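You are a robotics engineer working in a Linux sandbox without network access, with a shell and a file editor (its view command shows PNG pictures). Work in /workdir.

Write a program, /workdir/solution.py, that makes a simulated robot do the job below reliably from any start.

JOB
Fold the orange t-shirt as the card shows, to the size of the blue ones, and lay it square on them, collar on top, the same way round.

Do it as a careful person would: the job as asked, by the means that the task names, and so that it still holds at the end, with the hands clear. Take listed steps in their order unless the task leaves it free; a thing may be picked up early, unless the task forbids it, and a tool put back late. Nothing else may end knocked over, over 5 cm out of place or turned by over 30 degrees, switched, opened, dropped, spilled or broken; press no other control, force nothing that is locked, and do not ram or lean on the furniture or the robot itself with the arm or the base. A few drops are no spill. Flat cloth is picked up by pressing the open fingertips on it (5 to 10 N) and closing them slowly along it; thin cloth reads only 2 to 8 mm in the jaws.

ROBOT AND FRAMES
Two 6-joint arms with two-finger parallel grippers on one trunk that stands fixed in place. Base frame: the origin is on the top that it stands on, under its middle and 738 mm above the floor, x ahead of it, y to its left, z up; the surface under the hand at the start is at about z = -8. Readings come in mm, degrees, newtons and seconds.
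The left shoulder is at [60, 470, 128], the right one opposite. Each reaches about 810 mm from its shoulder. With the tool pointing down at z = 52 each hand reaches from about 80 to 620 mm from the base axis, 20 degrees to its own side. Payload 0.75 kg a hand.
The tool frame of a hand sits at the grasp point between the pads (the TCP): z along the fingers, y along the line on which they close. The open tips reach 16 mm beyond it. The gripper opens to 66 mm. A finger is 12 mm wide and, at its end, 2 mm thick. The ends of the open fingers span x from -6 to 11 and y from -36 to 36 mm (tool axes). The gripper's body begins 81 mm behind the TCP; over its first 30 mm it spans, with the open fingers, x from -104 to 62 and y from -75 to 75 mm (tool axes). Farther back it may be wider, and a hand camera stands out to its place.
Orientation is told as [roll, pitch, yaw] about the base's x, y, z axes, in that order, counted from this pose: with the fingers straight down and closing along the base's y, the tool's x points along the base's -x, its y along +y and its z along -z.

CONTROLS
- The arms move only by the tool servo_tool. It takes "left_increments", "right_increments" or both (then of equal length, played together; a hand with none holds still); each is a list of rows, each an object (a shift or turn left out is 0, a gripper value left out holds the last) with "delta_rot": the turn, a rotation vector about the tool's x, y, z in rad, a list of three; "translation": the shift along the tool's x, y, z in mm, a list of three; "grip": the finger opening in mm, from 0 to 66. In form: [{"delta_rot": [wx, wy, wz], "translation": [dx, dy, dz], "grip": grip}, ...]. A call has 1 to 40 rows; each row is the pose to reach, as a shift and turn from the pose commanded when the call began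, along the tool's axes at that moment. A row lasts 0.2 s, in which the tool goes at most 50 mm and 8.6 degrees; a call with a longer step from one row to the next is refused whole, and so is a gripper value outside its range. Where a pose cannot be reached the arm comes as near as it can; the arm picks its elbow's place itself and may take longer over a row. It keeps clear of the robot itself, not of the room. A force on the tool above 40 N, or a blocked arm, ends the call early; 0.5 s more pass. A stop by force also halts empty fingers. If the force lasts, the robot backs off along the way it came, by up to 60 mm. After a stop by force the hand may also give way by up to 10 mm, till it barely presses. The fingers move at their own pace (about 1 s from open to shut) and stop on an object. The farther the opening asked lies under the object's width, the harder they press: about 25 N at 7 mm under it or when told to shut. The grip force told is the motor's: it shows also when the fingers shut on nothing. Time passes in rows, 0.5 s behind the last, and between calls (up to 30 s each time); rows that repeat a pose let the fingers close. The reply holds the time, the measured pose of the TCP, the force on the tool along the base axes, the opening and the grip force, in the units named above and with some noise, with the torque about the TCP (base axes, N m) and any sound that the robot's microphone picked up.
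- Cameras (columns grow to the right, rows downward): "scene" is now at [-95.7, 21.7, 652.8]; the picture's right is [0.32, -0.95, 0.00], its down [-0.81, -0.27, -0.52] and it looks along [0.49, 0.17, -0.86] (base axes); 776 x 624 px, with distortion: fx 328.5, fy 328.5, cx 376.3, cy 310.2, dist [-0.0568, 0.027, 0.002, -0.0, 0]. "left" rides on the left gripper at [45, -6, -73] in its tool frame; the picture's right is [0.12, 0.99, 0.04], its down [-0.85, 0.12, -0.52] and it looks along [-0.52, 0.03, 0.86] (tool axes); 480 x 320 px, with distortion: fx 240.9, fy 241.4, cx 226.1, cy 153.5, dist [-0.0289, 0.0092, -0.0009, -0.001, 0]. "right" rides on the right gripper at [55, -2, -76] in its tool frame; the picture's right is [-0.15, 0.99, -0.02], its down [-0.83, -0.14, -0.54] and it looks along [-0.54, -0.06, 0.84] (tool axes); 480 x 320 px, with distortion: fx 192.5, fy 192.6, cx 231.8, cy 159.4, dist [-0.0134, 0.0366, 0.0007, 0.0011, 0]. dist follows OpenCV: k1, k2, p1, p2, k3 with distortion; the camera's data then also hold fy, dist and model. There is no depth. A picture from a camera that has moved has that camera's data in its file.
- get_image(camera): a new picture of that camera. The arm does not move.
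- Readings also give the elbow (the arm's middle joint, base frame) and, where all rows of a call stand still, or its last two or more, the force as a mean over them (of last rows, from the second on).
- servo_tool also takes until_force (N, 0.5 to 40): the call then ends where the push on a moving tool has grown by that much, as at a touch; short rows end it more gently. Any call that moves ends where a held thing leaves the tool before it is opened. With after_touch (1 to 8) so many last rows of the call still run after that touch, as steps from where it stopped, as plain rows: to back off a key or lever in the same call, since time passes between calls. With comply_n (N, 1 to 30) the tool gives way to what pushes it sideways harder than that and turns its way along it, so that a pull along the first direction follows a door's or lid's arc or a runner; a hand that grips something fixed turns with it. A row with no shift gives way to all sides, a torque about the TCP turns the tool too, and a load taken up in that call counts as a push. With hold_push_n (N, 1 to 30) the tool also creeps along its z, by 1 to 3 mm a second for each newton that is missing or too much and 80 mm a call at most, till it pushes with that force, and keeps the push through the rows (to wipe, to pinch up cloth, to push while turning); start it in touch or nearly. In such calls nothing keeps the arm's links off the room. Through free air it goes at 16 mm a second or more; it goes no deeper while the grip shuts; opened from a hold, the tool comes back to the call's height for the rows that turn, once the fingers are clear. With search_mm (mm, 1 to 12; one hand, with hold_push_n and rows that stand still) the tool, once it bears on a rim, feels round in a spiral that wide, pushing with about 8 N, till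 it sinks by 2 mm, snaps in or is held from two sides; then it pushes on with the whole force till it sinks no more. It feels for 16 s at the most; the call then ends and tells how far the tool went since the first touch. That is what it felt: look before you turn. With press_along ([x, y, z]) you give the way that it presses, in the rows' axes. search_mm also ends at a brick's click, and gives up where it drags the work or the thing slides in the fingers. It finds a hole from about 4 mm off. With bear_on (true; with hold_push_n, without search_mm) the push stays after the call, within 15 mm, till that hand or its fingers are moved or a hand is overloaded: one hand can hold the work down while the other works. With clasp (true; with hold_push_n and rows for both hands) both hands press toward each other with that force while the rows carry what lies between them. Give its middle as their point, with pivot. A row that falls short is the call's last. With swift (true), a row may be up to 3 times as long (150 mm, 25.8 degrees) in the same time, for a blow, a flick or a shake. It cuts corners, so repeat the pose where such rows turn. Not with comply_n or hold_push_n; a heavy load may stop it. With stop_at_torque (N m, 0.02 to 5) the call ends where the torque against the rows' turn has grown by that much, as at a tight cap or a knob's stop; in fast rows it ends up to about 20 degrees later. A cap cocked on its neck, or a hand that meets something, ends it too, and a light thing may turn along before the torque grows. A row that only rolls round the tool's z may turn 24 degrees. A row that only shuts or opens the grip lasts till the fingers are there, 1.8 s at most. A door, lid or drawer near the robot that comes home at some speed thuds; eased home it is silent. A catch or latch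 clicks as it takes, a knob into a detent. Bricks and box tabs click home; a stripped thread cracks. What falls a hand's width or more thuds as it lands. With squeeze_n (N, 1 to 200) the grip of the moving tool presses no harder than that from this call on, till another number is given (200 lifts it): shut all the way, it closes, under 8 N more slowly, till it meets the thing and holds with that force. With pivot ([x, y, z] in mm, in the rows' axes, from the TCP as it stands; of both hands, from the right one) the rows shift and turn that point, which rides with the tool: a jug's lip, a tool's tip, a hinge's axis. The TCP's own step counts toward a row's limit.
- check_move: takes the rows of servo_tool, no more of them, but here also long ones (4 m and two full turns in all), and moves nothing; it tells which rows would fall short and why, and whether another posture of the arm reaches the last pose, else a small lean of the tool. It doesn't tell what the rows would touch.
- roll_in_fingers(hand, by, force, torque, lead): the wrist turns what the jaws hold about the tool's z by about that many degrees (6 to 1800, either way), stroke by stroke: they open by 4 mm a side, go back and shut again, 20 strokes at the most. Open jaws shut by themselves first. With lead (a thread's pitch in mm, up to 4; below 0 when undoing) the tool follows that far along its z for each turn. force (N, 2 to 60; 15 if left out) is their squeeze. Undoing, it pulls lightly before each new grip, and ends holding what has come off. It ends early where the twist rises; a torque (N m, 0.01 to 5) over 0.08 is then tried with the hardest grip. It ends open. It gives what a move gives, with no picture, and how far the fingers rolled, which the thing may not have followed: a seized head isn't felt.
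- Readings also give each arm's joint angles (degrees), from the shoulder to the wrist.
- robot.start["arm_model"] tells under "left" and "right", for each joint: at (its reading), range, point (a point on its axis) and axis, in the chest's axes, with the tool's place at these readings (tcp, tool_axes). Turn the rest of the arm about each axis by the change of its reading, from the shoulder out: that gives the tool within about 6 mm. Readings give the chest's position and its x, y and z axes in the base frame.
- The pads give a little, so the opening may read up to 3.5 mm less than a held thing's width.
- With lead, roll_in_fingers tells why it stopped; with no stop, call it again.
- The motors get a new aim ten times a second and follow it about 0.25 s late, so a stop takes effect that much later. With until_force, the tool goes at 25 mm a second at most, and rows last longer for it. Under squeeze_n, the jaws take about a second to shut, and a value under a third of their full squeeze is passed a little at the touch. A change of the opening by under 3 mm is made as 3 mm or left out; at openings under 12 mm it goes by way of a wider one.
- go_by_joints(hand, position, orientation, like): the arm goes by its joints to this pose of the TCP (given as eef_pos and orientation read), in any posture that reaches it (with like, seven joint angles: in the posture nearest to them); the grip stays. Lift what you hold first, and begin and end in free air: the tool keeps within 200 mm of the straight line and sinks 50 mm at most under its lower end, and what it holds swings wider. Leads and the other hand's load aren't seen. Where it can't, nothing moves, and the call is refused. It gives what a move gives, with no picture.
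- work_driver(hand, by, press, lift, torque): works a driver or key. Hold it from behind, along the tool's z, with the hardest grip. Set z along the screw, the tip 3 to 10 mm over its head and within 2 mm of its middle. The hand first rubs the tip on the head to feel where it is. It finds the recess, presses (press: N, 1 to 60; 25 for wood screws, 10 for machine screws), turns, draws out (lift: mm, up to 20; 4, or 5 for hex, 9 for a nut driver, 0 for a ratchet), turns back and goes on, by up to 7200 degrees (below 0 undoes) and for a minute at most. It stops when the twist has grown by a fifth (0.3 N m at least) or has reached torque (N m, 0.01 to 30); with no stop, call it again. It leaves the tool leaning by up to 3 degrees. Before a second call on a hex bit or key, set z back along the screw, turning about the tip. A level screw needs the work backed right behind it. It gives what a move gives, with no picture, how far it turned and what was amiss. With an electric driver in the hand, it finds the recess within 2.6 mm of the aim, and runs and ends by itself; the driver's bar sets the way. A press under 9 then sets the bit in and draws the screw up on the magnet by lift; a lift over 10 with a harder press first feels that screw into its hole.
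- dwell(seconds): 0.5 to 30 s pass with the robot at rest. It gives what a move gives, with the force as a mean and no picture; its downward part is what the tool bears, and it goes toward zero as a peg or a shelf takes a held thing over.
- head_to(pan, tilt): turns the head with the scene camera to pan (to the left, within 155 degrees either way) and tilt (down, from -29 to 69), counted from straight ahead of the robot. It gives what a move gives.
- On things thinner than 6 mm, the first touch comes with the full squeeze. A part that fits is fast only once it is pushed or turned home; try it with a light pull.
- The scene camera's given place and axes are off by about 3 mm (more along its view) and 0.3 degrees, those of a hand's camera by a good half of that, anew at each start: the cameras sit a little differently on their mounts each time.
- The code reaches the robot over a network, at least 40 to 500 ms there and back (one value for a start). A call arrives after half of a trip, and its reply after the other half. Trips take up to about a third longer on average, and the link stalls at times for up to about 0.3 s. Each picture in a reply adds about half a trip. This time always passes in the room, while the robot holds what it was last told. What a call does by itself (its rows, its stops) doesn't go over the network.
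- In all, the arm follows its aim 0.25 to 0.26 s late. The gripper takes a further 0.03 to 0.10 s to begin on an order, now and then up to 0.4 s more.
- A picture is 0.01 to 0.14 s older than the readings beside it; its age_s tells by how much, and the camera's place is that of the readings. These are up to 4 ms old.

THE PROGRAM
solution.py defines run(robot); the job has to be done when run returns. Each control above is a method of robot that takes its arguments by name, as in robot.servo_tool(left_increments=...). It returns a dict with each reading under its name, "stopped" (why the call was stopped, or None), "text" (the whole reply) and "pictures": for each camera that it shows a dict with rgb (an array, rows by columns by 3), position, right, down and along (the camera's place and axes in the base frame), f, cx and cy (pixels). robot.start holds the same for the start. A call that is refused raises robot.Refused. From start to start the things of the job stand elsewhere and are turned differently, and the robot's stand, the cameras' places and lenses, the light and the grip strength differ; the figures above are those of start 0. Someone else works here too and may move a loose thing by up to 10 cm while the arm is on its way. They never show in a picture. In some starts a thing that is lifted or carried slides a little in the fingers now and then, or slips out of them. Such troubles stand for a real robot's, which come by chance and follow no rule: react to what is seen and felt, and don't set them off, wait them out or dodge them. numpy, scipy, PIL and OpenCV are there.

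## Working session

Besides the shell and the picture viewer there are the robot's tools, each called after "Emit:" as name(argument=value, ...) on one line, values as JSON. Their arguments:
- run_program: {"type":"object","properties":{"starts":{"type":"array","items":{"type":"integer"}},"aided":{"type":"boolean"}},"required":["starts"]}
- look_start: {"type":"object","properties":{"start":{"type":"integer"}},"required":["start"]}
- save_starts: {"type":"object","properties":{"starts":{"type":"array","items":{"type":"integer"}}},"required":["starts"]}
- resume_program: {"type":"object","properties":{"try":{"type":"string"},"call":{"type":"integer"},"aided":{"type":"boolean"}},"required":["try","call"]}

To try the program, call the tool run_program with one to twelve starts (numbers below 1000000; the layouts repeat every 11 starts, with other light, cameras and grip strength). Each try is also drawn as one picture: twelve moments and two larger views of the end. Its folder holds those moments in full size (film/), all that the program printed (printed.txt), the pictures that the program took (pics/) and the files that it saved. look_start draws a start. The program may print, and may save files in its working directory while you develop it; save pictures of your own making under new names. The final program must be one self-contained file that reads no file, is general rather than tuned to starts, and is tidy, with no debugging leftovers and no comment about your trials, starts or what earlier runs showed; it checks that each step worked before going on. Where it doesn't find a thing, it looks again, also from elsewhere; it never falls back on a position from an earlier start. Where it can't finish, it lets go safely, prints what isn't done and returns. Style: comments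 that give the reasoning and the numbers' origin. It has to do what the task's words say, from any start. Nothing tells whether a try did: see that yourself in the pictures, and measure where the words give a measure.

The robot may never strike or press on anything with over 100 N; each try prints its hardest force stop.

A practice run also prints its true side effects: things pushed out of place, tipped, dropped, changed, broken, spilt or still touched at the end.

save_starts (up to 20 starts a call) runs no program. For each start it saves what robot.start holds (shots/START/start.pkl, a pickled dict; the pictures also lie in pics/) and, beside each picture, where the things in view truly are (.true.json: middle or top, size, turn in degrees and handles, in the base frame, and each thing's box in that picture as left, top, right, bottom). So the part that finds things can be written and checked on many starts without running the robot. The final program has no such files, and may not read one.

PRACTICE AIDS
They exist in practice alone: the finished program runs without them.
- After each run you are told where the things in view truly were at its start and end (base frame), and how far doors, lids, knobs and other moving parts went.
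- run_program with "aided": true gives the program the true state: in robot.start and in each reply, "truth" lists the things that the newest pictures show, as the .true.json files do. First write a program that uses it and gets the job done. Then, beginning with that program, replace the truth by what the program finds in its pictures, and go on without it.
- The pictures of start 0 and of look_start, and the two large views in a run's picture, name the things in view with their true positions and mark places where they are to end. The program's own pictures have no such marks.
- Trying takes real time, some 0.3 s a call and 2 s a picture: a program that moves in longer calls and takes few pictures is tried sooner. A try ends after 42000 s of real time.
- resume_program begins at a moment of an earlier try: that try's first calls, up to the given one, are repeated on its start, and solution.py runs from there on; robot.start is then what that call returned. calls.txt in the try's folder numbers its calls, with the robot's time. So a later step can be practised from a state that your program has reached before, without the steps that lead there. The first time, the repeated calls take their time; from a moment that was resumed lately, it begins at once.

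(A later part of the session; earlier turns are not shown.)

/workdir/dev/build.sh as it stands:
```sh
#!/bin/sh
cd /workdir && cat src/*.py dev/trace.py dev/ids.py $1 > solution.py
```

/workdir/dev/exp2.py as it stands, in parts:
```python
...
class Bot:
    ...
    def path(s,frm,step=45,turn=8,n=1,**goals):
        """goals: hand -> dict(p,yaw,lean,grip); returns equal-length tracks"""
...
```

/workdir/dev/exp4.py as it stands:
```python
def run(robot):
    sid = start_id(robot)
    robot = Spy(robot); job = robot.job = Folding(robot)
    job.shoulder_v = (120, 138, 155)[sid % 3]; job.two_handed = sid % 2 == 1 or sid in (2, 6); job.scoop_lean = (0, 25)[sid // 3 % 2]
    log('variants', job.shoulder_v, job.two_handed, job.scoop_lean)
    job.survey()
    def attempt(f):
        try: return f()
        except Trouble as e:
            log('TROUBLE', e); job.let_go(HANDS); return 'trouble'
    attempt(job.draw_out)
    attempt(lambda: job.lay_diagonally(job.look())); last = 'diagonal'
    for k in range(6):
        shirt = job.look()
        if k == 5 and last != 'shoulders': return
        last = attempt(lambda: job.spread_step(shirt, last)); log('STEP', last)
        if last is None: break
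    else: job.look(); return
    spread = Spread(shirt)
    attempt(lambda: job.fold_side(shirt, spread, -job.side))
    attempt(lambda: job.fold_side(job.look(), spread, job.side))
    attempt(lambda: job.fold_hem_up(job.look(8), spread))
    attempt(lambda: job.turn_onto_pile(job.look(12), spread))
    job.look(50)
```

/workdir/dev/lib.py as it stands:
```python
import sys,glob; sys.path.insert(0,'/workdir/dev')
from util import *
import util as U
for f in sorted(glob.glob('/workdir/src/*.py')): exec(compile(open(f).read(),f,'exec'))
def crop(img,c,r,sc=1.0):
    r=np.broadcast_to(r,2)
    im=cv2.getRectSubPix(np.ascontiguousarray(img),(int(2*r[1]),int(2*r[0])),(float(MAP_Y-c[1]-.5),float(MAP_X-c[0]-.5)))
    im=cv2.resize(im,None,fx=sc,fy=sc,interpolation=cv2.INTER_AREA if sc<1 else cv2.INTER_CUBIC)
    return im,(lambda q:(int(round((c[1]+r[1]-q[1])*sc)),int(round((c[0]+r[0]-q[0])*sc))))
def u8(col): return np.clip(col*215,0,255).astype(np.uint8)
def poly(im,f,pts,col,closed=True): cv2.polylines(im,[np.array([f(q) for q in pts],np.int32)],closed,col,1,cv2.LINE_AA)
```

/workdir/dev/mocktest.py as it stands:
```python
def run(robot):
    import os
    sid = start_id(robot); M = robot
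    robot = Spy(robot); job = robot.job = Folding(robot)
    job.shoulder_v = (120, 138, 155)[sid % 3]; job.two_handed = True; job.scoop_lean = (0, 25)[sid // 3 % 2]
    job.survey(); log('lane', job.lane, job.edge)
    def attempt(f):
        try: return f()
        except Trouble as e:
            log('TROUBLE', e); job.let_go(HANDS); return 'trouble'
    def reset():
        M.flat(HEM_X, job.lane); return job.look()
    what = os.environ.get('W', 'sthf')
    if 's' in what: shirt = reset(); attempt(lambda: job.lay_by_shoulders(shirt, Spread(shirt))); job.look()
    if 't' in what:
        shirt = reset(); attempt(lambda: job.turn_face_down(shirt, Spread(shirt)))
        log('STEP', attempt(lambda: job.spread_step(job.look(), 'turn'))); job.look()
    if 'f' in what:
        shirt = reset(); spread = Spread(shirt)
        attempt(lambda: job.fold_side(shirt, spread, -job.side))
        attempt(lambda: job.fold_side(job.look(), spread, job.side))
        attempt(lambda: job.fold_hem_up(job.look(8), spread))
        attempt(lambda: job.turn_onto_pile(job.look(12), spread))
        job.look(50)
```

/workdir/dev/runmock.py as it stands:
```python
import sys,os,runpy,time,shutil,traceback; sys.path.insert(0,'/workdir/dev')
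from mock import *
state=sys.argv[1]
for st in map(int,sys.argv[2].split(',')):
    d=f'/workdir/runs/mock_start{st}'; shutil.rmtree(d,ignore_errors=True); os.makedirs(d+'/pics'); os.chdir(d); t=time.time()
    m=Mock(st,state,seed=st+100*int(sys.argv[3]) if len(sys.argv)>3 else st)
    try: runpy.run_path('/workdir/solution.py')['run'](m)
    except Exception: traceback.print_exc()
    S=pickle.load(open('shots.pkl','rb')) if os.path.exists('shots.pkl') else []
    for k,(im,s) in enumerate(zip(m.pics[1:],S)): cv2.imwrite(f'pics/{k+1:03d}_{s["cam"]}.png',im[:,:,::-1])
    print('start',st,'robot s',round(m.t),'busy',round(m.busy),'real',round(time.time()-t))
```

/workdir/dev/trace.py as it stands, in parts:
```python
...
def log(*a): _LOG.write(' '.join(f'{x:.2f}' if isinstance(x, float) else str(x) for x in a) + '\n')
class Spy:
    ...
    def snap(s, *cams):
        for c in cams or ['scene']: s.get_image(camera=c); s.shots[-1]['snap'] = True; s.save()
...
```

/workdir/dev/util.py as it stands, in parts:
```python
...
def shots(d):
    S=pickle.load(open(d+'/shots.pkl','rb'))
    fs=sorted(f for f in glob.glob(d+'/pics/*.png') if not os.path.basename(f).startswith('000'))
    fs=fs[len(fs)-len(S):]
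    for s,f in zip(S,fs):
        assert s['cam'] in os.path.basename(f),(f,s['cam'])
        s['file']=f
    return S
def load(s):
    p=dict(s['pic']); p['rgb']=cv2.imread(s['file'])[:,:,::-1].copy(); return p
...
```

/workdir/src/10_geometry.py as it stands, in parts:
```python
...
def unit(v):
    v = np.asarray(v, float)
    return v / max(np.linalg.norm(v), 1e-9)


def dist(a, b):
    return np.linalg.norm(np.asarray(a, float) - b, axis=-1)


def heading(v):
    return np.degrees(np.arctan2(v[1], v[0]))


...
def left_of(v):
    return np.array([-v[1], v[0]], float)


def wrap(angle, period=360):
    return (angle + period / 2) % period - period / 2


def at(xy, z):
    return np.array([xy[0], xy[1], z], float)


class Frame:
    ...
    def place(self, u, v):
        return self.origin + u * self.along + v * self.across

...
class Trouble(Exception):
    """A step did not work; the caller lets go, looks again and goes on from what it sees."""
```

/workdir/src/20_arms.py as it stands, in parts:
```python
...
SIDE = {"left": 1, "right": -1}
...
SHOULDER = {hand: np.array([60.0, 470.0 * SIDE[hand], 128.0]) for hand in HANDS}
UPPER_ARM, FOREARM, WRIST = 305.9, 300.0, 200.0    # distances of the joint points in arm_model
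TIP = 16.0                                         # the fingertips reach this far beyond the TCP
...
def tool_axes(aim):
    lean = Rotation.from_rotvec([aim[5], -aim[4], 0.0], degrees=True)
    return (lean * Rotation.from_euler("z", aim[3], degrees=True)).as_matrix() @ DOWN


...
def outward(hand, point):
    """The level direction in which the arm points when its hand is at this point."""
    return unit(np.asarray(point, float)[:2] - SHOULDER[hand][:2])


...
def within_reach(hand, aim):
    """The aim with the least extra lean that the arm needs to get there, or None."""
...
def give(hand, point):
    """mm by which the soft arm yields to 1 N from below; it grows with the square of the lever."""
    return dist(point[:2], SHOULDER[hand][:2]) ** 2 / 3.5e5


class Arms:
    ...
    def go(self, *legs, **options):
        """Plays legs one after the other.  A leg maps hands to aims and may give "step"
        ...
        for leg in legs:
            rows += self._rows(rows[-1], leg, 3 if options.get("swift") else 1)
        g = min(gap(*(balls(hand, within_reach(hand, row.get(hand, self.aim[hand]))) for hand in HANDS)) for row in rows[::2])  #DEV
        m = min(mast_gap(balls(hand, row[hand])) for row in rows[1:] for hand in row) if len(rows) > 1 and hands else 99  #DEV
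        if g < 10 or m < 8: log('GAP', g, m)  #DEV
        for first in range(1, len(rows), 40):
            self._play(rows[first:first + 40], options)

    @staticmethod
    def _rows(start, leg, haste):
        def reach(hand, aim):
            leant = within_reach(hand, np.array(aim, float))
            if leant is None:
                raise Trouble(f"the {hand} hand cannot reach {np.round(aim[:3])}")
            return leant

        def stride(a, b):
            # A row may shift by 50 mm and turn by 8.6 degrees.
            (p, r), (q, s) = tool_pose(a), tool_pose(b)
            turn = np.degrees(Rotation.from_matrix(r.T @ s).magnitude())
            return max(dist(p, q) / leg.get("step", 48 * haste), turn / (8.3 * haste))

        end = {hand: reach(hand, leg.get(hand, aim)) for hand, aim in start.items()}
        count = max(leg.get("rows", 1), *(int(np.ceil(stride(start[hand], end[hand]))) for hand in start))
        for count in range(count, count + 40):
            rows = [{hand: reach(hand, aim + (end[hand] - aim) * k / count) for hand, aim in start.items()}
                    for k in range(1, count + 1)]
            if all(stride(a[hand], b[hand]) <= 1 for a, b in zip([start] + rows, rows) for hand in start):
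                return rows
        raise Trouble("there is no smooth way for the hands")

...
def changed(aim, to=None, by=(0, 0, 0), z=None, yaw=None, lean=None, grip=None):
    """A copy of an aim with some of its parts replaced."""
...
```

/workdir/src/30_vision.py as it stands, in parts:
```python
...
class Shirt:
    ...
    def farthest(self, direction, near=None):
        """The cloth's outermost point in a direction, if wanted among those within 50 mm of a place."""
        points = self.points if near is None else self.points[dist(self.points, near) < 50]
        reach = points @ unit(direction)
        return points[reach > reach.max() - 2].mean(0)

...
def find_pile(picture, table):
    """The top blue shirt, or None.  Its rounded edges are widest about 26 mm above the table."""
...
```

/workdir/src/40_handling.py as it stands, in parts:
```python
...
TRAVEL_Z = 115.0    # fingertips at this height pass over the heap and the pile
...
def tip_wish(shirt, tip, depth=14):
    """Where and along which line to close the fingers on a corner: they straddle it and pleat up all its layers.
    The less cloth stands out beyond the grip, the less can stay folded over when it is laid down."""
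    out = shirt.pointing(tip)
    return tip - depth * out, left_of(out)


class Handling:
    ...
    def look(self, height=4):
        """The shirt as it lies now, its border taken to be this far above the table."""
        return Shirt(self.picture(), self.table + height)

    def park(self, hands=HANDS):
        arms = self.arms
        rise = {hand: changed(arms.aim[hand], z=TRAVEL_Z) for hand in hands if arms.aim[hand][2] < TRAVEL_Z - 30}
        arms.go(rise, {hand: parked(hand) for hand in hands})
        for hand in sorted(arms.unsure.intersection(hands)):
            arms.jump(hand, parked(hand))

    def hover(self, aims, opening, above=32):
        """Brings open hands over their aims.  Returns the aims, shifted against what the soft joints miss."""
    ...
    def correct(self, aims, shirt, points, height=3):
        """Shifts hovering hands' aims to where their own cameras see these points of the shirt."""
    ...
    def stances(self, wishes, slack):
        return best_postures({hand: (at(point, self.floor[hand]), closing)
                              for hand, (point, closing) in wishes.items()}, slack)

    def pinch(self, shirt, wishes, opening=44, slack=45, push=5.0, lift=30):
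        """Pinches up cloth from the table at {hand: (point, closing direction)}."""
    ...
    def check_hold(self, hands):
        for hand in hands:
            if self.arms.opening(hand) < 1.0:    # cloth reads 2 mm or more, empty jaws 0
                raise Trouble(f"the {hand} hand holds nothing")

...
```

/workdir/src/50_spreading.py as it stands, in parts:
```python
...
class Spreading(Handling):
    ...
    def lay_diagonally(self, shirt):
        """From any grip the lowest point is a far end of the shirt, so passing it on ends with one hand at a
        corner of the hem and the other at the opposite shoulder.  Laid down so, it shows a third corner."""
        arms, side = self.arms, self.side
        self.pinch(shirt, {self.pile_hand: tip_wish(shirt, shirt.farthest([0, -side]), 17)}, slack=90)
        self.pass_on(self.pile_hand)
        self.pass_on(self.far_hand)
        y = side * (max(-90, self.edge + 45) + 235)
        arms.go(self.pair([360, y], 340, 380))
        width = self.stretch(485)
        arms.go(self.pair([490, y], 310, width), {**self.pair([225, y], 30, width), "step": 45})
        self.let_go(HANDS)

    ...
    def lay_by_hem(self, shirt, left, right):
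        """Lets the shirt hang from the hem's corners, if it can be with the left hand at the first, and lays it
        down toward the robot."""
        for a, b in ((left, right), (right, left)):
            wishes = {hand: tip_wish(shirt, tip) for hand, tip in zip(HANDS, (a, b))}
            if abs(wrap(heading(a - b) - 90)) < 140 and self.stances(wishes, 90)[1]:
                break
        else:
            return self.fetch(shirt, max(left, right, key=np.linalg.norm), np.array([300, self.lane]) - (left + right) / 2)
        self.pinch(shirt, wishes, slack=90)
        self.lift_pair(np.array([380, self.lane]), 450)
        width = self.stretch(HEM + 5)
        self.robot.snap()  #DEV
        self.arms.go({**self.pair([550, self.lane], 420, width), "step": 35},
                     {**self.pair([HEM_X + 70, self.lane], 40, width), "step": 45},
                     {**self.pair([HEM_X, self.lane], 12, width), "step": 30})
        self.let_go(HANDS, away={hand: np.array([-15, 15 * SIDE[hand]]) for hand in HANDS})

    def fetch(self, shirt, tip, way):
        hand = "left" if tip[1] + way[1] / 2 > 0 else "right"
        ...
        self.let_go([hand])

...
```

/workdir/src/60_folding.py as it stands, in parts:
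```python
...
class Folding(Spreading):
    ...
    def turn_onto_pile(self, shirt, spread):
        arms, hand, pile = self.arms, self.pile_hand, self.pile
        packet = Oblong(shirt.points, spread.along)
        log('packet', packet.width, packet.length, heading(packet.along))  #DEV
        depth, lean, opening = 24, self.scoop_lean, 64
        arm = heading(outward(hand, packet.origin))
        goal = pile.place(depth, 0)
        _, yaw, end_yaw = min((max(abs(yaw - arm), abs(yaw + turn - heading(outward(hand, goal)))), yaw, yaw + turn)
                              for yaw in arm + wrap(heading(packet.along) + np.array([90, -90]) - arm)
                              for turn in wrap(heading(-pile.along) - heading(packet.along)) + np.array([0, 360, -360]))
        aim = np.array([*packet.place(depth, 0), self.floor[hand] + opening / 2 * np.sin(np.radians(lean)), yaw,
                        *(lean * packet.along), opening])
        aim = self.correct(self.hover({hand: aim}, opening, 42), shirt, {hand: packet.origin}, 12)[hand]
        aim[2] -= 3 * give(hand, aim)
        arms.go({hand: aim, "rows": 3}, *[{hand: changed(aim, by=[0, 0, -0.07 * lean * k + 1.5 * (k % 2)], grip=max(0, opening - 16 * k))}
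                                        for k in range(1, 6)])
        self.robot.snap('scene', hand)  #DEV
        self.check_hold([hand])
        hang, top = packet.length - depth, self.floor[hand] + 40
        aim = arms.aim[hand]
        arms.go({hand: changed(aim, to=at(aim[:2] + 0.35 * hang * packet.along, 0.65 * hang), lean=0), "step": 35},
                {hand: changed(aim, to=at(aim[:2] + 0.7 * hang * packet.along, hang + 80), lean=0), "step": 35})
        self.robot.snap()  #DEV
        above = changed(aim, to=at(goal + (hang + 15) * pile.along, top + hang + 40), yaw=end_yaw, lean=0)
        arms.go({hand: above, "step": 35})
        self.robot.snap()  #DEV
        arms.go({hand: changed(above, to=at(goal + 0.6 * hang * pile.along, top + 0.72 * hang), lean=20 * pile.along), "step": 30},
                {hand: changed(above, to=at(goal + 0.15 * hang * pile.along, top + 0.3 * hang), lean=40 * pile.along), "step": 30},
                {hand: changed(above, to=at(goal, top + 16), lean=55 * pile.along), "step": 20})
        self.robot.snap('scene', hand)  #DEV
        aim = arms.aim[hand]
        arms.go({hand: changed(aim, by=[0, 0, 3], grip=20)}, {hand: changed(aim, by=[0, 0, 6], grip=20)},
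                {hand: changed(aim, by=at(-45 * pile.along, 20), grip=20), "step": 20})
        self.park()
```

```bash
cd /workdir && python3 - <<'E'
s=open('src/50_spreading.py').read()
s=s.replace("np.array([-15, 15 * SIDE[hand]])","np.array([-6, 15 * SIDE[hand]])")
open('src/50_spreading.py','w').write(s)
s=open('src/60_folding.py').read()
a=s.index("        depth, lean, opening = 24")
s=s[:a]+'''        depth, lean, opening = 24, self.scoop_lean, 64
        hang, top = packet.length - depth, self.floor[hand] + 40

        def route(yaw, end_yaw):
            def aim(frame, share, z, yaw, lean):
                return np.array([*frame.place(depth + share * hang, 0), z, yaw, *(lean * frame.along), 0.0])
            return [aim(packet, 0, self.floor[hand] + opening / 2 * np.sin(np.radians(lean)), yaw, lean),
                    aim(packet, 0.35, 0.65 * hang, yaw, 0), aim(packet, 0.7, hang + 80, yaw, 0),
                    aim(pile, 1.08, top + hang + 40, end_yaw, 0), aim(pile, 0.6, top + 0.72 * hang, end_yaw, 10),
                    aim(pile, 0.15, top + 0.3 * hang, end_yaw, 35), aim(pile, 0, top + 16, end_yaw, 50)]

        def strain(aims):
            leant = [within_reach(hand, aim) for aim in aims]
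            return sum(200 if b is None else dist(a, b) for a, b in zip(aims, leant))

        arm = heading(outward(hand, packet.origin))
        aims = min((route(yaw, yaw + turn) for yaw in arm + wrap(heading(packet.along) + np.array([90, -90]) - arm)
                    for turn in wrap(heading(-pile.along) - heading(packet.along)) + np.array([0, 360, -360])
                    if abs(yaw + turn - heading(outward(hand, pile.middle))) < 190), key=strain)
        log('route', strain(aims), aims[0][3], aims[-1][3])  #DEV
        aim = self.correct(self.hover({hand: aims[0]}, opening, 42), shirt, {hand: packet.origin}, 12)[hand]
        aim[2] -= 3 * give(hand, aim)
        arms.go({hand: aim, "rows": 3}, *[{hand: changed(aim, by=[0, 0, -0.07 * lean * k + 1.5 * (k % 2)], grip=max(0, opening - 16 * k))}
                                        for k in range(1, 6)])
        self.robot.snap('scene', hand)  #DEV
        self.check_hold([hand])
        arms.go(*[{hand: aim, "step": 35} for aim in aims[1:3]])
        self.robot.snap()  #DEV
        arms.go({hand: aims[3], "step": 35})
        self.robot.snap()  #DEV
        arms.go(*[{hand: aim, "step": 28} for aim in aims[4:]])
        self.robot.snap('scene', hand)  #DEV
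        aim = arms.aim[hand]
        arms.go({hand: changed(aim, by=[0, 0, 3], grip=20)}, {hand: changed(aim, by=[0, 0, 6], grip=20)},
                {hand: changed(aim, by=at(-45 * pile.along, 20), grip=20), "step": 20})
        self.park()


'''
open('src/60_folding.py','w').write(s)
E
dev/build.sh dev/mocktest.py; (W=f python3 dev/runmock.py down 4,7,1,0,8 & W=f python3 dev/runmock.py down 9,10,5,2,3,6; wait) 2>&1 | grep -v "^start"; grep -E -A1 "TROUBLE|GAP" runs/mock_start*/log.txt | cut -c1-200;  grep -E "route" runs/mock_start*/log.txt | cut -c1-100
dev/build.sh dev/exp4.py; (python3 dev/runmock.py heap 4,7,1 & python3 dev/runmock.py heap 9,10,5; wait) 2>&1 | tail -30; grep -E -A1 "TROUBLE|GAP" runs/mock_start{4,7,1,9,10,5}/log.txt | cut -c1-200 | head -40
```

```text
runs/mock_start0/log.txt:TROUBLE there is no smooth way for the hands
runs/mock_start0/log.txt-46 t=70.2 r=4 servo let_go | l [300. 440. 320. -0. -0. -0. 30.] g0 F[0 0 4] | r [ 353.7 -181.3 358. -87.6 4.3 4.2 30. ] g0 F[0 0 4]
--
runs/mock_start1/log.txt:TROUBLE there is no smooth way for the hands
runs/mock_start1/log.txt-46 t=69.8 r=4 servo let_go | l [300. 440. 320. 0. 0. 0. 30.] g0 F[0 0 4] | r [ 388. -212.9 361.5 -89. 6.3 4.9 30. ] g0 F[0 0 4]
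--
runs/mock_start4/log.txt:TROUBLE there is no smooth way for the hands
runs/mock_start4/log.txt-46 t=70.0 r=4 servo let_go | l [300. 440. 320. -0. -0. -0. 30.] g0 F[0 0 4] | r [ 249. -153.5 352.8 -82.9 1. 1.7 30. ] g0 F[0 0 4]
--
runs/mock_start9/log.txt:TROUBLE there is no smooth way for the hands
runs/mock_start9/log.txt-46 t=72.8 r=5 servo let_go | l [ 194. 111.5 365.1 -213.4 1.4 -3.7 30. ] g0 F[0 0 4] | r [ 300. -440. 320. 0. -0. 0. 30.] g0 F[0 0 4]
runs/mock_start0/log.txt:route 88.00 89.59 -87.56
runs/mock_start1/log.txt:route 94.00 90.37 -89.02
runs/mock_start10/log.txt:route 46.00 -88.85 -50.40
runs/mock_start2/log.txt:route 44.00 -89.82 -72.66
runs/mock_start3/log.txt:route 56.00 -89.77 -62.74
runs/mock_start4/log.txt:route 94.00 91.96 -82.87
runs/mock_start5/log.txt:route 84.00 -89.98 -134.91
runs/mock_start6/log.txt:route 42.00 88.41 91.19
runs/mock_start7/log.txt:route 54.00 89.32 -63.56
runs/mock_start8/log.txt:route 82.00 -91.90 75.81
runs/mock_start9/log.txt:route 78.00 87.85 -213.43
start 4 robot s 38 busy 6 real 3
start 7 robot s 39 busy 6 real 2
start 1 robot s 39 busy 6 real 2
start 9 robot s 38 busy 6 real 3
start 10 robot s 47 busy 7 real 3
start 5 robot s 47 busy 7 real 3
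runs/mock_start4/log.txt:TROUBLE the cloth is out of reach there
runs/mock_start4/log.txt-15 t=23.8 r=1 servo let_go | l [300. 440. 320. -0. 0. 0. 30.] g0 F[0 0 4] | r [ 300. -440. 320. -0. 0. 0. 30.] g0 F[0 0 4]
--
runs/mock_start4/log.txt:TROUBLE the cloth is out of reach there
runs/mock_start4/log.txt-18 t=26.4 r=1 servo let_go | l [300. 440. 320. -0. 0. 0. 30.] g0 F[0 0 4] | r [ 300. -440. 320. -0. 0. 0. 30.] g0 F[0 0 4]
--
runs/mock_start4/log.txt:TROUBLE the cloth is out of reach there
runs/mock_start4/log.txt-21 t=29.0 r=1 servo let_go | l [300. 440. 320. -0. 0. 0. 30.] g0 F[0 0 4] | r [ 300. -440. 320. -0. 0. 0. 30.] g0 F[0 0 4]
--
runs/mock_start4/log.txt:TROUBLE the cloth is out of reach there
runs/mock_start4/log.txt-24 t=31.6 r=2 servo let_go | l [300. 440. 320. -0. 0. 0. 30.] g0 F[0 0 4] | r [ 300. -440. 320. -0. 0. 0. 30.] g0 F[0 0 4]
--
runs/mock_start4/log.txt:TROUBLE the cloth is out of reach there
runs/mock_start4/log.txt-27 t=34.2 r=2 servo let_go | l [300. 440. 320. -0. 0. 0. 30.] g0 F[0 0 4] | r [ 300. -440. 320. -0. 0. 0. 30.] g0 F[0 0 4]
--
runs/mock_start4/log.txt:TROUBLE the cloth is out of reach there
runs/mock_start4/log.txt-30 t=36.8 r=2 servo let_go | l [300. 440. 320. -0. 0. 0. 30.] g0 F[0 0 4] | r [ 300. -440. 320. -0. 0. 0. 30.] g0 F[0 0 4]
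--
runs/mock_start7/log.txt:TROUBLE the cloth is out of reach there
runs/mock_start7/log.txt-15 t=24.4 r=1 servo let_go | l [300. 440. 320. -0. 0. 0. 30.] g0 F[0 0 4] | r [ 300. -440. 320. -0. 0. 0. 30.] g0 F[0 0 4]
--
runs/mock_start7/log.txt:TROUBLE the cloth is out of reach there
runs/mock_start7/log.txt-18 t=27.0 r=1 servo let_go | l [300. 440. 320. -0. 0. 0. 30.] g0 F[0 0 4] | r [ 300. -440. 320. -0. 0. 0. 30.] g0 F[0 0 4]
--
runs/mock_start7/log.txt:TROUBLE the cloth is out of reach there
runs/mock_start7/log.txt-21 t=29.6 r=1 servo let_go | l [300. 440. 320. -0. 0. 0. 30.] g0 F[0 0 4] | r [ 300. -440. 320. -0. 0. 0. 30.] g0 F[0 0 4]
--
runs/mock_start7/log.txt:TROUBLE the cloth is out of reach there
runs/mock_start7/log.txt-24 t=32.2 r=2 servo let_go | l [300. 440. 320. -0. 0. 0. 30.] g0 F[0 0 4] | r [ 300. -440. 320. -0. 0. 0. 30.] g0 F[0 0 4]
--
runs/mock_start7/log.txt:TROUBLE the cloth is out of reach there
runs/mock_start7/log.txt-27 t=34.8 r=2 servo let_go | l [300. 440. 320. -0. 0. 0. 30.] g0 F[0 0 4] | r [ 300. -440. 320. -0. 0. 0. 30.] g0 F[0 0 4]
--
runs/mock_start7/log.txt:TROUBLE the cloth is out of reach there
runs/mock_start7/log.txt-30 t=37.4 r=2 servo let_go | l [300. 440. 320. -0. 0. 0. 30.] g0 F[0 0 4] | r [ 300. -440. 320. -0. 0. 0. 30.] g0 F[0 0 4]
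--
runs/mock_start1/log.txt:TROUBLE the cloth is out of reach there
runs/mock_start1/log.txt-15 t=24.4 r=1 servo let_go | l [300. 440. 320. -0. 0. 0. 30.] g0 F[0 0 4] | r [ 300. -440. 320. -0. 0. 0. 30.] g0 F[0 0 4]
--
runs/mock_start1/log.txt:TROUBLE the cloth is out of reach there
```

```bash
cd /workdir && python3 - <<'E'
import pickle
s=pickle.load(open('shots/0/start.pkl','rb'))
m=s['arm_model']['right']
print(m)
E
grep -h "TEXT" runs/009_*/log.txt | sort | uniq -c | sort -rn | head; ls runs/007_start2 runs/008_start2; head -c 2500 runs/008_start2/printed.txt
```

```text
{'at': [0.09, -3.8, 0.0, 99.22, -0.19, 85.39, 0.1], 'range': [[-175.0, 175.0], [-104.0, 70.0], [0.0, 0.0], [2.0, 178.0], [-175.0, 175.0], [-105.0, 126.0], [-175.0, 175.0]], 'point': [[60.0, -470.0, -48.0], [60.0, -470.0, 0.0], [60.0, -470.0, 0.0], [99.5, -469.9, 303.3], [298.6, -469.6, 284.4], [398.2, -469.5, 275.0], [396.7, -469.8, 170.2]], 'axis': [[0.0, 0.0, 1.0], [-0.0016, 1.0, 0.0], [0.0, 0.0, 0.0], [-0.0016, 1.0, 0.0], [0.9955, 0.0016, -0.0945], [-0.0019, 1.0, -0.0034], [-0.0142, -0.0034, -0.9999]], 'slides': [False, False, False, False, False, False, False], 'tcp': [395.4, -470.1, 75.2], 'tool_axes': [[-0.9999, 0.0006, 0.0134], [0.0006, 1.0, -0.0034], [-0.0134, -0.0034, -0.9999]]}
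runs/007_start2:
calls.txt
film
film.png
printed.txt
solution.py

runs/008_start2:
calls.txt
film
film.png
printed.txt
solution.py
wall 11:45:53 11.0 [] True
wall 11:46:07
```

```bash
cd /workdir && cat > /tmp/v.py <<'E'
import sys; sys.path.insert(0,'/workdir/dev')
from lib import *
def J(hand,aim):
    axes = tool_axes(aim)
    wrist = aim[:3] - (WRIST + TIP) * axes[:, 2] - SHOULDER[hand]
    out, span = np.hypot(wrist[0], wrist[1]), np.linalg.norm(wrist)
    if span>605: return f'span{span:.0f}'
    slope = np.arctan2(out, wrist[2]) - np.arccos((UPPER_ARM**2 + span**2 - FOREARM**2) / (2 * UPPER_ARM * span))
    joint = UPPER_ARM * at(np.sin(slope) * wrist[:2] / out, np.cos(slope))
    forearm = (wrist - joint) / FOREARM
    hinge = unit(np.cross(forearm, axes[:, 2]))
    b,r,t=np.degrees(np.arccos(np.clip([forearm @ axes[:, 2], hinge[:2] @ left_of(wrist[:2] / out), hinge @ axes[:, 1]], -1, 1)))
    return f'o{out:.0f} b{b:.0f} r{r:.0f} t{t:.0f}'
PP={}
for st in range(11):
    S=shots(f'runs/009_start{st}'); P=find_pile(load(S[0]),S[1]['z']); hand='left' if P.middle[1]>0 else 'right'; PP[st]=(P.origin,P.along)
    for y in (90,-90):
        print(st,y,' | '.join(J(hand,np.array([*P.place(24+sh*188,0),z,heading(P.along)+y,*(l*P.along),0])) for sh,z,l in((1.08,265,0),(.6,170,10),(.15,92,35),(0,52,30),(0,52,50))))
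pickle.dump(PP,open('/tmp/piles.pkl','wb'))
E
python3 /tmp/v.py
```

```text
0 90 o405 b103 r0 t47 | o322 b75 r9 t30 | o274 b64 r40 t21 | o275 b58 r36 t25 | o283 b68 r53 t48
0 -90 o405 b103 r0 t133 | o322 b75 r9 t150 | o274 b64 r40 t159 | o275 b58 r36 t155 | o283 b68 r53 t132
1 90 o411 b104 r0 t53 | o318 b74 r8 t37 | o249 b60 r41 t16 | o248 b54 r38 t20 | o251 b65 r57 t48
1 -90 o411 b104 r0 t127 | o318 b74 r8 t143 | o249 b60 r41 t164 | o248 b54 r38 t160 | o251 b65 r57 t132
2 90 o242 b100 r0 t15 | o302 b87 r8 t40 | o431 b96 r18 t60 | o442 b89 r15 t62 | o491 b107 r22 t64
2 -90 o242 b100 r0 t165 | o302 b87 r8 t140 | o431 b96 r18 t120 | o442 b89 r15 t118 | o491 b107 r22 t116
3 90 o289 b99 r0 t10 | o335 b86 r9 t33 | o449 b96 r21 t54 | o459 b89 r18 t56 | o505 b107 r27 t58
3 -90 o289 b99 r0 t170 | o335 b86 r9 t147 | o449 b96 r21 t126 | o459 b89 r18 t124 | o505 b107 r27 t122
4 90 o372 b101 r0 t38 | o310 b77 r10 t17 | o301 b71 r36 t30 | o304 b64 r32 t33 | o324 b76 r46 t50
4 -90 o372 b101 r0 t142 | o310 b77 r10 t163 | o301 b71 r36 t150 | o304 b64 r32 t147 | o324 b76 r46 t130
5 90 o246 b100 r0 t106 | o371 b92 r2 t100 | o540 b116 r5 t98 | o552 b109 r4 t97 | span613
5 -90 o246 b100 r0 t74 | o371 b92 r2 t80 | o540 b116 r5 t82 | o552 b109 r4 t83 | span613
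6 90 o145 b106 r0 t51 | o257 b90 r4 t69 | o422 b99 r7 t78 | o434 b91 r6 t79 | o490 b111 r9 t80
6 -90 o145 b106 r0 t129 | o257 b90 r4 t111 | o422 b99 r7 t102 | o434 b91 r6 t101 | o490 b111 r9 t100
7 90 o371 b101 r0 t104 | o249 b72 r4 t112 | o107 b52 r36 t164 | o101 b50 r35 t171 | o88 b65 r57 t138
7 -90 o371 b101 r0 t76 | o249 b72 r4 t68 | o107 b52 r36 t16 | o101 b50 r35 t9 | o88 b65 r57 t42
8 90 o345 b100 r0 t31 | o300 b79 r10 t8 | o319 b76 r33 t36 | o324 b69 r29 t39 | o351 b81 r41 t53
8 -90 o345 b100 r0 t149 | o300 b79 r10 t172 | o319 b76 r33 t144 | o324 b69 r29 t141 | o351 b81 r41 t127
9 90 o378 b101 r0 t35 | o323 b78 r10 t14 | o322 b72 r35 t31 | o326 b66 r32 t34 | o347 b78 r45 t50
9 -90 o378 b101 r0 t145 | o323 b78 r10 t166 | o322 b72 r35 t149 | o326 b66 r32 t146 | o347 b78 r45 t130
10 90 o331 b99 r0 t15 | o384 b88 r8 t34 | o499 b102 r22 t51 | o509 b95 r18 t53 | o555 b115 r29 t53
10 -90 o331 b99 r0 t165 | o384 b88 r8 t146 | o499 b102 r22 t129 | o509 b95 r18 t127 | o555 b115 r29 t127
```

```bash
cd /workdir && python3 - <<'E'
s=open('src/20_arms.py').read()
s=s.replace('''    @staticmethod
    def _rows(''','''    def can_follow(self, hand, aims):
        """Whether one hand can go through these aims without a joint reaching its end."""
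        try:
            rows = [{hand: within_reach(hand, aims[0])}]
            for aim in aims[1:]:
                rows = rows[-1][hand] is not None and self._rows(rows[-1], {hand: aim, "step": 20}, 1) or rows
        except Trouble:
            return False
        return rows[-1][hand] is not None

    @staticmethod
    def _rows(''')
s=s.replace("for count in range(count, count + 40):","for count in (count + more for more in (0, 1, 2, 4, 7, 12, 20)):")
open('src/20_arms.py','w').write(s)
s=open('src/60_folding.py').read()
a=s.index("        depth, lean, opening = 24"); b=s.index("        aim = self.correct(self.hover({hand: aims[0]}")
s=s[:a]+'''        depth, opening = 24, 64
        hang, top = packet.length - depth, self.floor[hand] + 40

        def route(yaw, end_yaw, lean, end_lean):
            def aim(frame, share, z, yaw, lean):
                return np.array([*frame.place(depth + share * hang, 0), z, yaw, *(lean * frame.along), 0.0])
            return [aim(packet, 0, self.floor[hand] + opening / 2 * np.sin(np.radians(lean)), yaw, lean),
                    aim(packet, 0.35, 0.65 * hang, yaw, 0), aim(packet, 0.7, hang + 80, yaw, 0),
                    aim(pile, 1.08, top + hang + 40, end_yaw, 0), aim(pile, 0.6, top + 0.72 * hang, end_yaw, 0.2 * end_lean),
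                    aim(pile, 0.15, top + 0.3 * hang, end_yaw, 0.7 * end_lean), aim(pile, 0, top + 16, end_yaw, end_lean)]

        arm = heading(outward(hand, packet.origin))
        routes = (route(yaw, yaw + turn, lean, end_lean) for lean in (self.scoop_lean, 0) for end_lean in (50, 30)
                  for yaw in arm + wrap(heading(packet.along) + np.array([90, -90]) - arm)
                  for turn in wrap(heading(-pile.along) - heading(packet.along)) + np.array([0, 360, -360])
                  if abs(yaw + turn - heading(outward(hand, pile.middle))) < 190)
        aims = next((aims for aims in routes if arms.can_follow(hand, [changed(aims[0], z=TRAVEL_Z, lean=0)] + aims)), None)
        if aims is None:
            raise Trouble("there is no way to the pile")
        lean = np.linalg.norm(aims[0][4:6])
        log('route', aims[0], aims[-1])  #DEV
'''+s[b:]
open('src/60_folding.py','w').write(s)
s=open('src/50_spreading.py').read()
s=s.replace('''        self.pinch(shirt, {self.pile_hand: tip_wish(shirt, shirt.farthest([0, -side]), 17)}, slack=90)
''','''        tip = shirt.farthest([0, -side])
        if not self.stances({self.pile_hand: tip_wish(shirt, tip, 17)}, 90)[1]:
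            self.fetch(shirt, tip, np.array([300, side * max(0, self.edge + 80)]) - tip)
            shirt = self.look()
        self.pinch(shirt, {self.pile_hand: tip_wish(shirt, shirt.farthest([0, -side]), 17)}, slack=90)
''')
open('src/50_spreading.py','w').write(s)
E
dev/build.sh dev/mocktest.py; (W=f python3 dev/runmock.py down 4,7,1,0,8 & W=f python3 dev/runmock.py down 9,10,5,2,3,6; wait) 2>&1 | grep -v "^start"; grep -E -A1 "TROUBLE|GAP" runs/mock_start*/log.txt | cut -c1-200;  grep -E "route" runs/mock_start*/log.txt | cut -c1-140
dev/build.sh dev/exp4.py; (python3 dev/runmock.py heap 4,7,1 & python3 dev/runmock.py heap 9,10,5; wait) 2>&1 | tail -30; grep -E -B1 "TROUBLE" runs/mock_start{4,7,1,9,10,5}/log.txt | cut -c1-160 | head -20;  grep -E -A1 "GAP" runs/mock_start{4,7,1,9,10,5}/log.txt | cut -c1-200 | head -20
```

```text
runs/mock_start0/log.txt:route [330.   88.5  -8.  -90.4   0.   -0.    0. ] [ 142.2 -190.3   48.    92.4   50.     2.1    0. ]
runs/mock_start1/log.txt:route [332.6  96.7  -2.  -89.6   0.    0.    0. ] [ 179.  -216.5   54.    91.    50.     0.9    0. ]
runs/mock_start10/log.txt:route [312.3  -2.   11.5  91.2  25.    0.5   0. ] [488.8 419.6  54.  129.6 -38.5 -31.9   0. ]
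runs/mock_start2/log.txt:route [319.9  -1.   -6.  -89.8   0.    0.    0. ] [380.3 330.7  50.  -72.7 -47.7 -14.9   0. ]
runs/mock_start3/log.txt:route [326.5 -33.5   7.5 -89.8  25.    0.1   0. ] [414.2 326.1  50.  -62.7 -44.4 -22.9   0. ]
runs/mock_start4/log.txt:route [340.6 111.5  11.5 -88.   25.    0.9   0. ] [  51.  -178.3   54.    97.1   49.6    6.2    0. ]
runs/mock_start5/log.txt:route [327.  -72.5   4.5  90.   25.    0.    0. ] [417.8 215.8  47.   45.1 -35.4  35.3   0. ]
runs/mock_start6/log.txt:route [327.    4.4  -4.   88.4   0.   -0.    0. ] [380.4 387.8  52.   91.2 -50.   -1.    0. ]
runs/mock_start7/log.txt:route [341.7   3.   -6.   89.3   0.   -0.    0. ] [ 235.9 -470.1   50.   -63.6   44.8   22.3    0. ]
runs/mock_start8/log.txt:route [334.3  83.7  -1.  -91.9   0.   -0.    0. ] [ 105.9 -181.5   55.    75.8   48.5  -12.3    0. ]
runs/mock_start9/log.txt:route [327.5 -85.   10.5 -92.1  25.   -0.9   0. ] [311.8 290.1  53.  -33.4 -27.5 -41.7   0. ]
start 4 robot s 97 busy 17 real 5
start 7 robot s 96 busy 17 real 5
start 1 robot s 97 busy 17 real 5
start 9 robot s 100 busy 17 real 5
start 10 robot s 100 busy 17 real 5
start 5 robot s 101 busy 17 real 5
runs/mock_start4/log.txt-24 t=40.6 r=2 servo lay_diagonally.pinch | r [328.9 17.9 23.6 128.2 0. 0. 4. ] g20 F[0 0 4]
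runs/mock_start4/log.txt:TROUBLE the right hand cannot get to [300. 165. 530.]
--
runs/mock_start4/log.txt-30 t=51.6 r=2 servo lay_diagonally.pinch | r [313.4 29.7 23.5 70.6 0. 0. 4. ] g20 F[0 0 4]
runs/mock_start4/log.txt:TROUBLE the right hand cannot get to [300. 165. 530.]
--
runs/mock_start4/log.txt-36 t=61.6 r=3 servo lay_diagonally.pinch | r [316.4 35.6 23.4 84.4 0. 0. 4. ] g20 F[0 0 4]
runs/mock_start4/log.txt:TROUBLE the right hand cannot get to [300. 165. 530.]
--
runs/mock_start4/log.txt-42 t=71.8 r=3 servo lay_diagonally.pinch | r [319.3 36.5 23.4 92.3 0. 0. 4. ] g20 F[0 0 4]
runs/mock_start4/log.txt:TROUBLE the right hand cannot get to [300. 165. 530.]
--
runs/mock_start4/log.txt-48 t=82.2 r=4 servo lay_diagonally.pinch | r [324.4 47.5 23.2 92.9 0. 0. 4. ] g20 F[0 0 4]
runs/mock_start4/log.txt:TROUBLE the right hand cannot get to [300. 165. 530.]
--
runs/mock_start4/log.txt-54 t=92.6 r=4 servo lay_diagonally.pinch | r [326.6 51.5 23.1 98.1 -1.1 7.9 4. ] g20 F[0 0 4]
runs/mock_start4/log.txt:TROUBLE the right hand cannot get to [300. 165. 530.]
--
runs/mock_start7/log.txt-24 t=40.8 r=2 servo lay_diagonally.pinch | r [316.5 5.8 19.8 88. 0. 0. 4. ] g20 F[0 0 4]
runs/mock_start7/log.txt:TROUBLE the right hand cannot get to [300. 165. 530.]
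```

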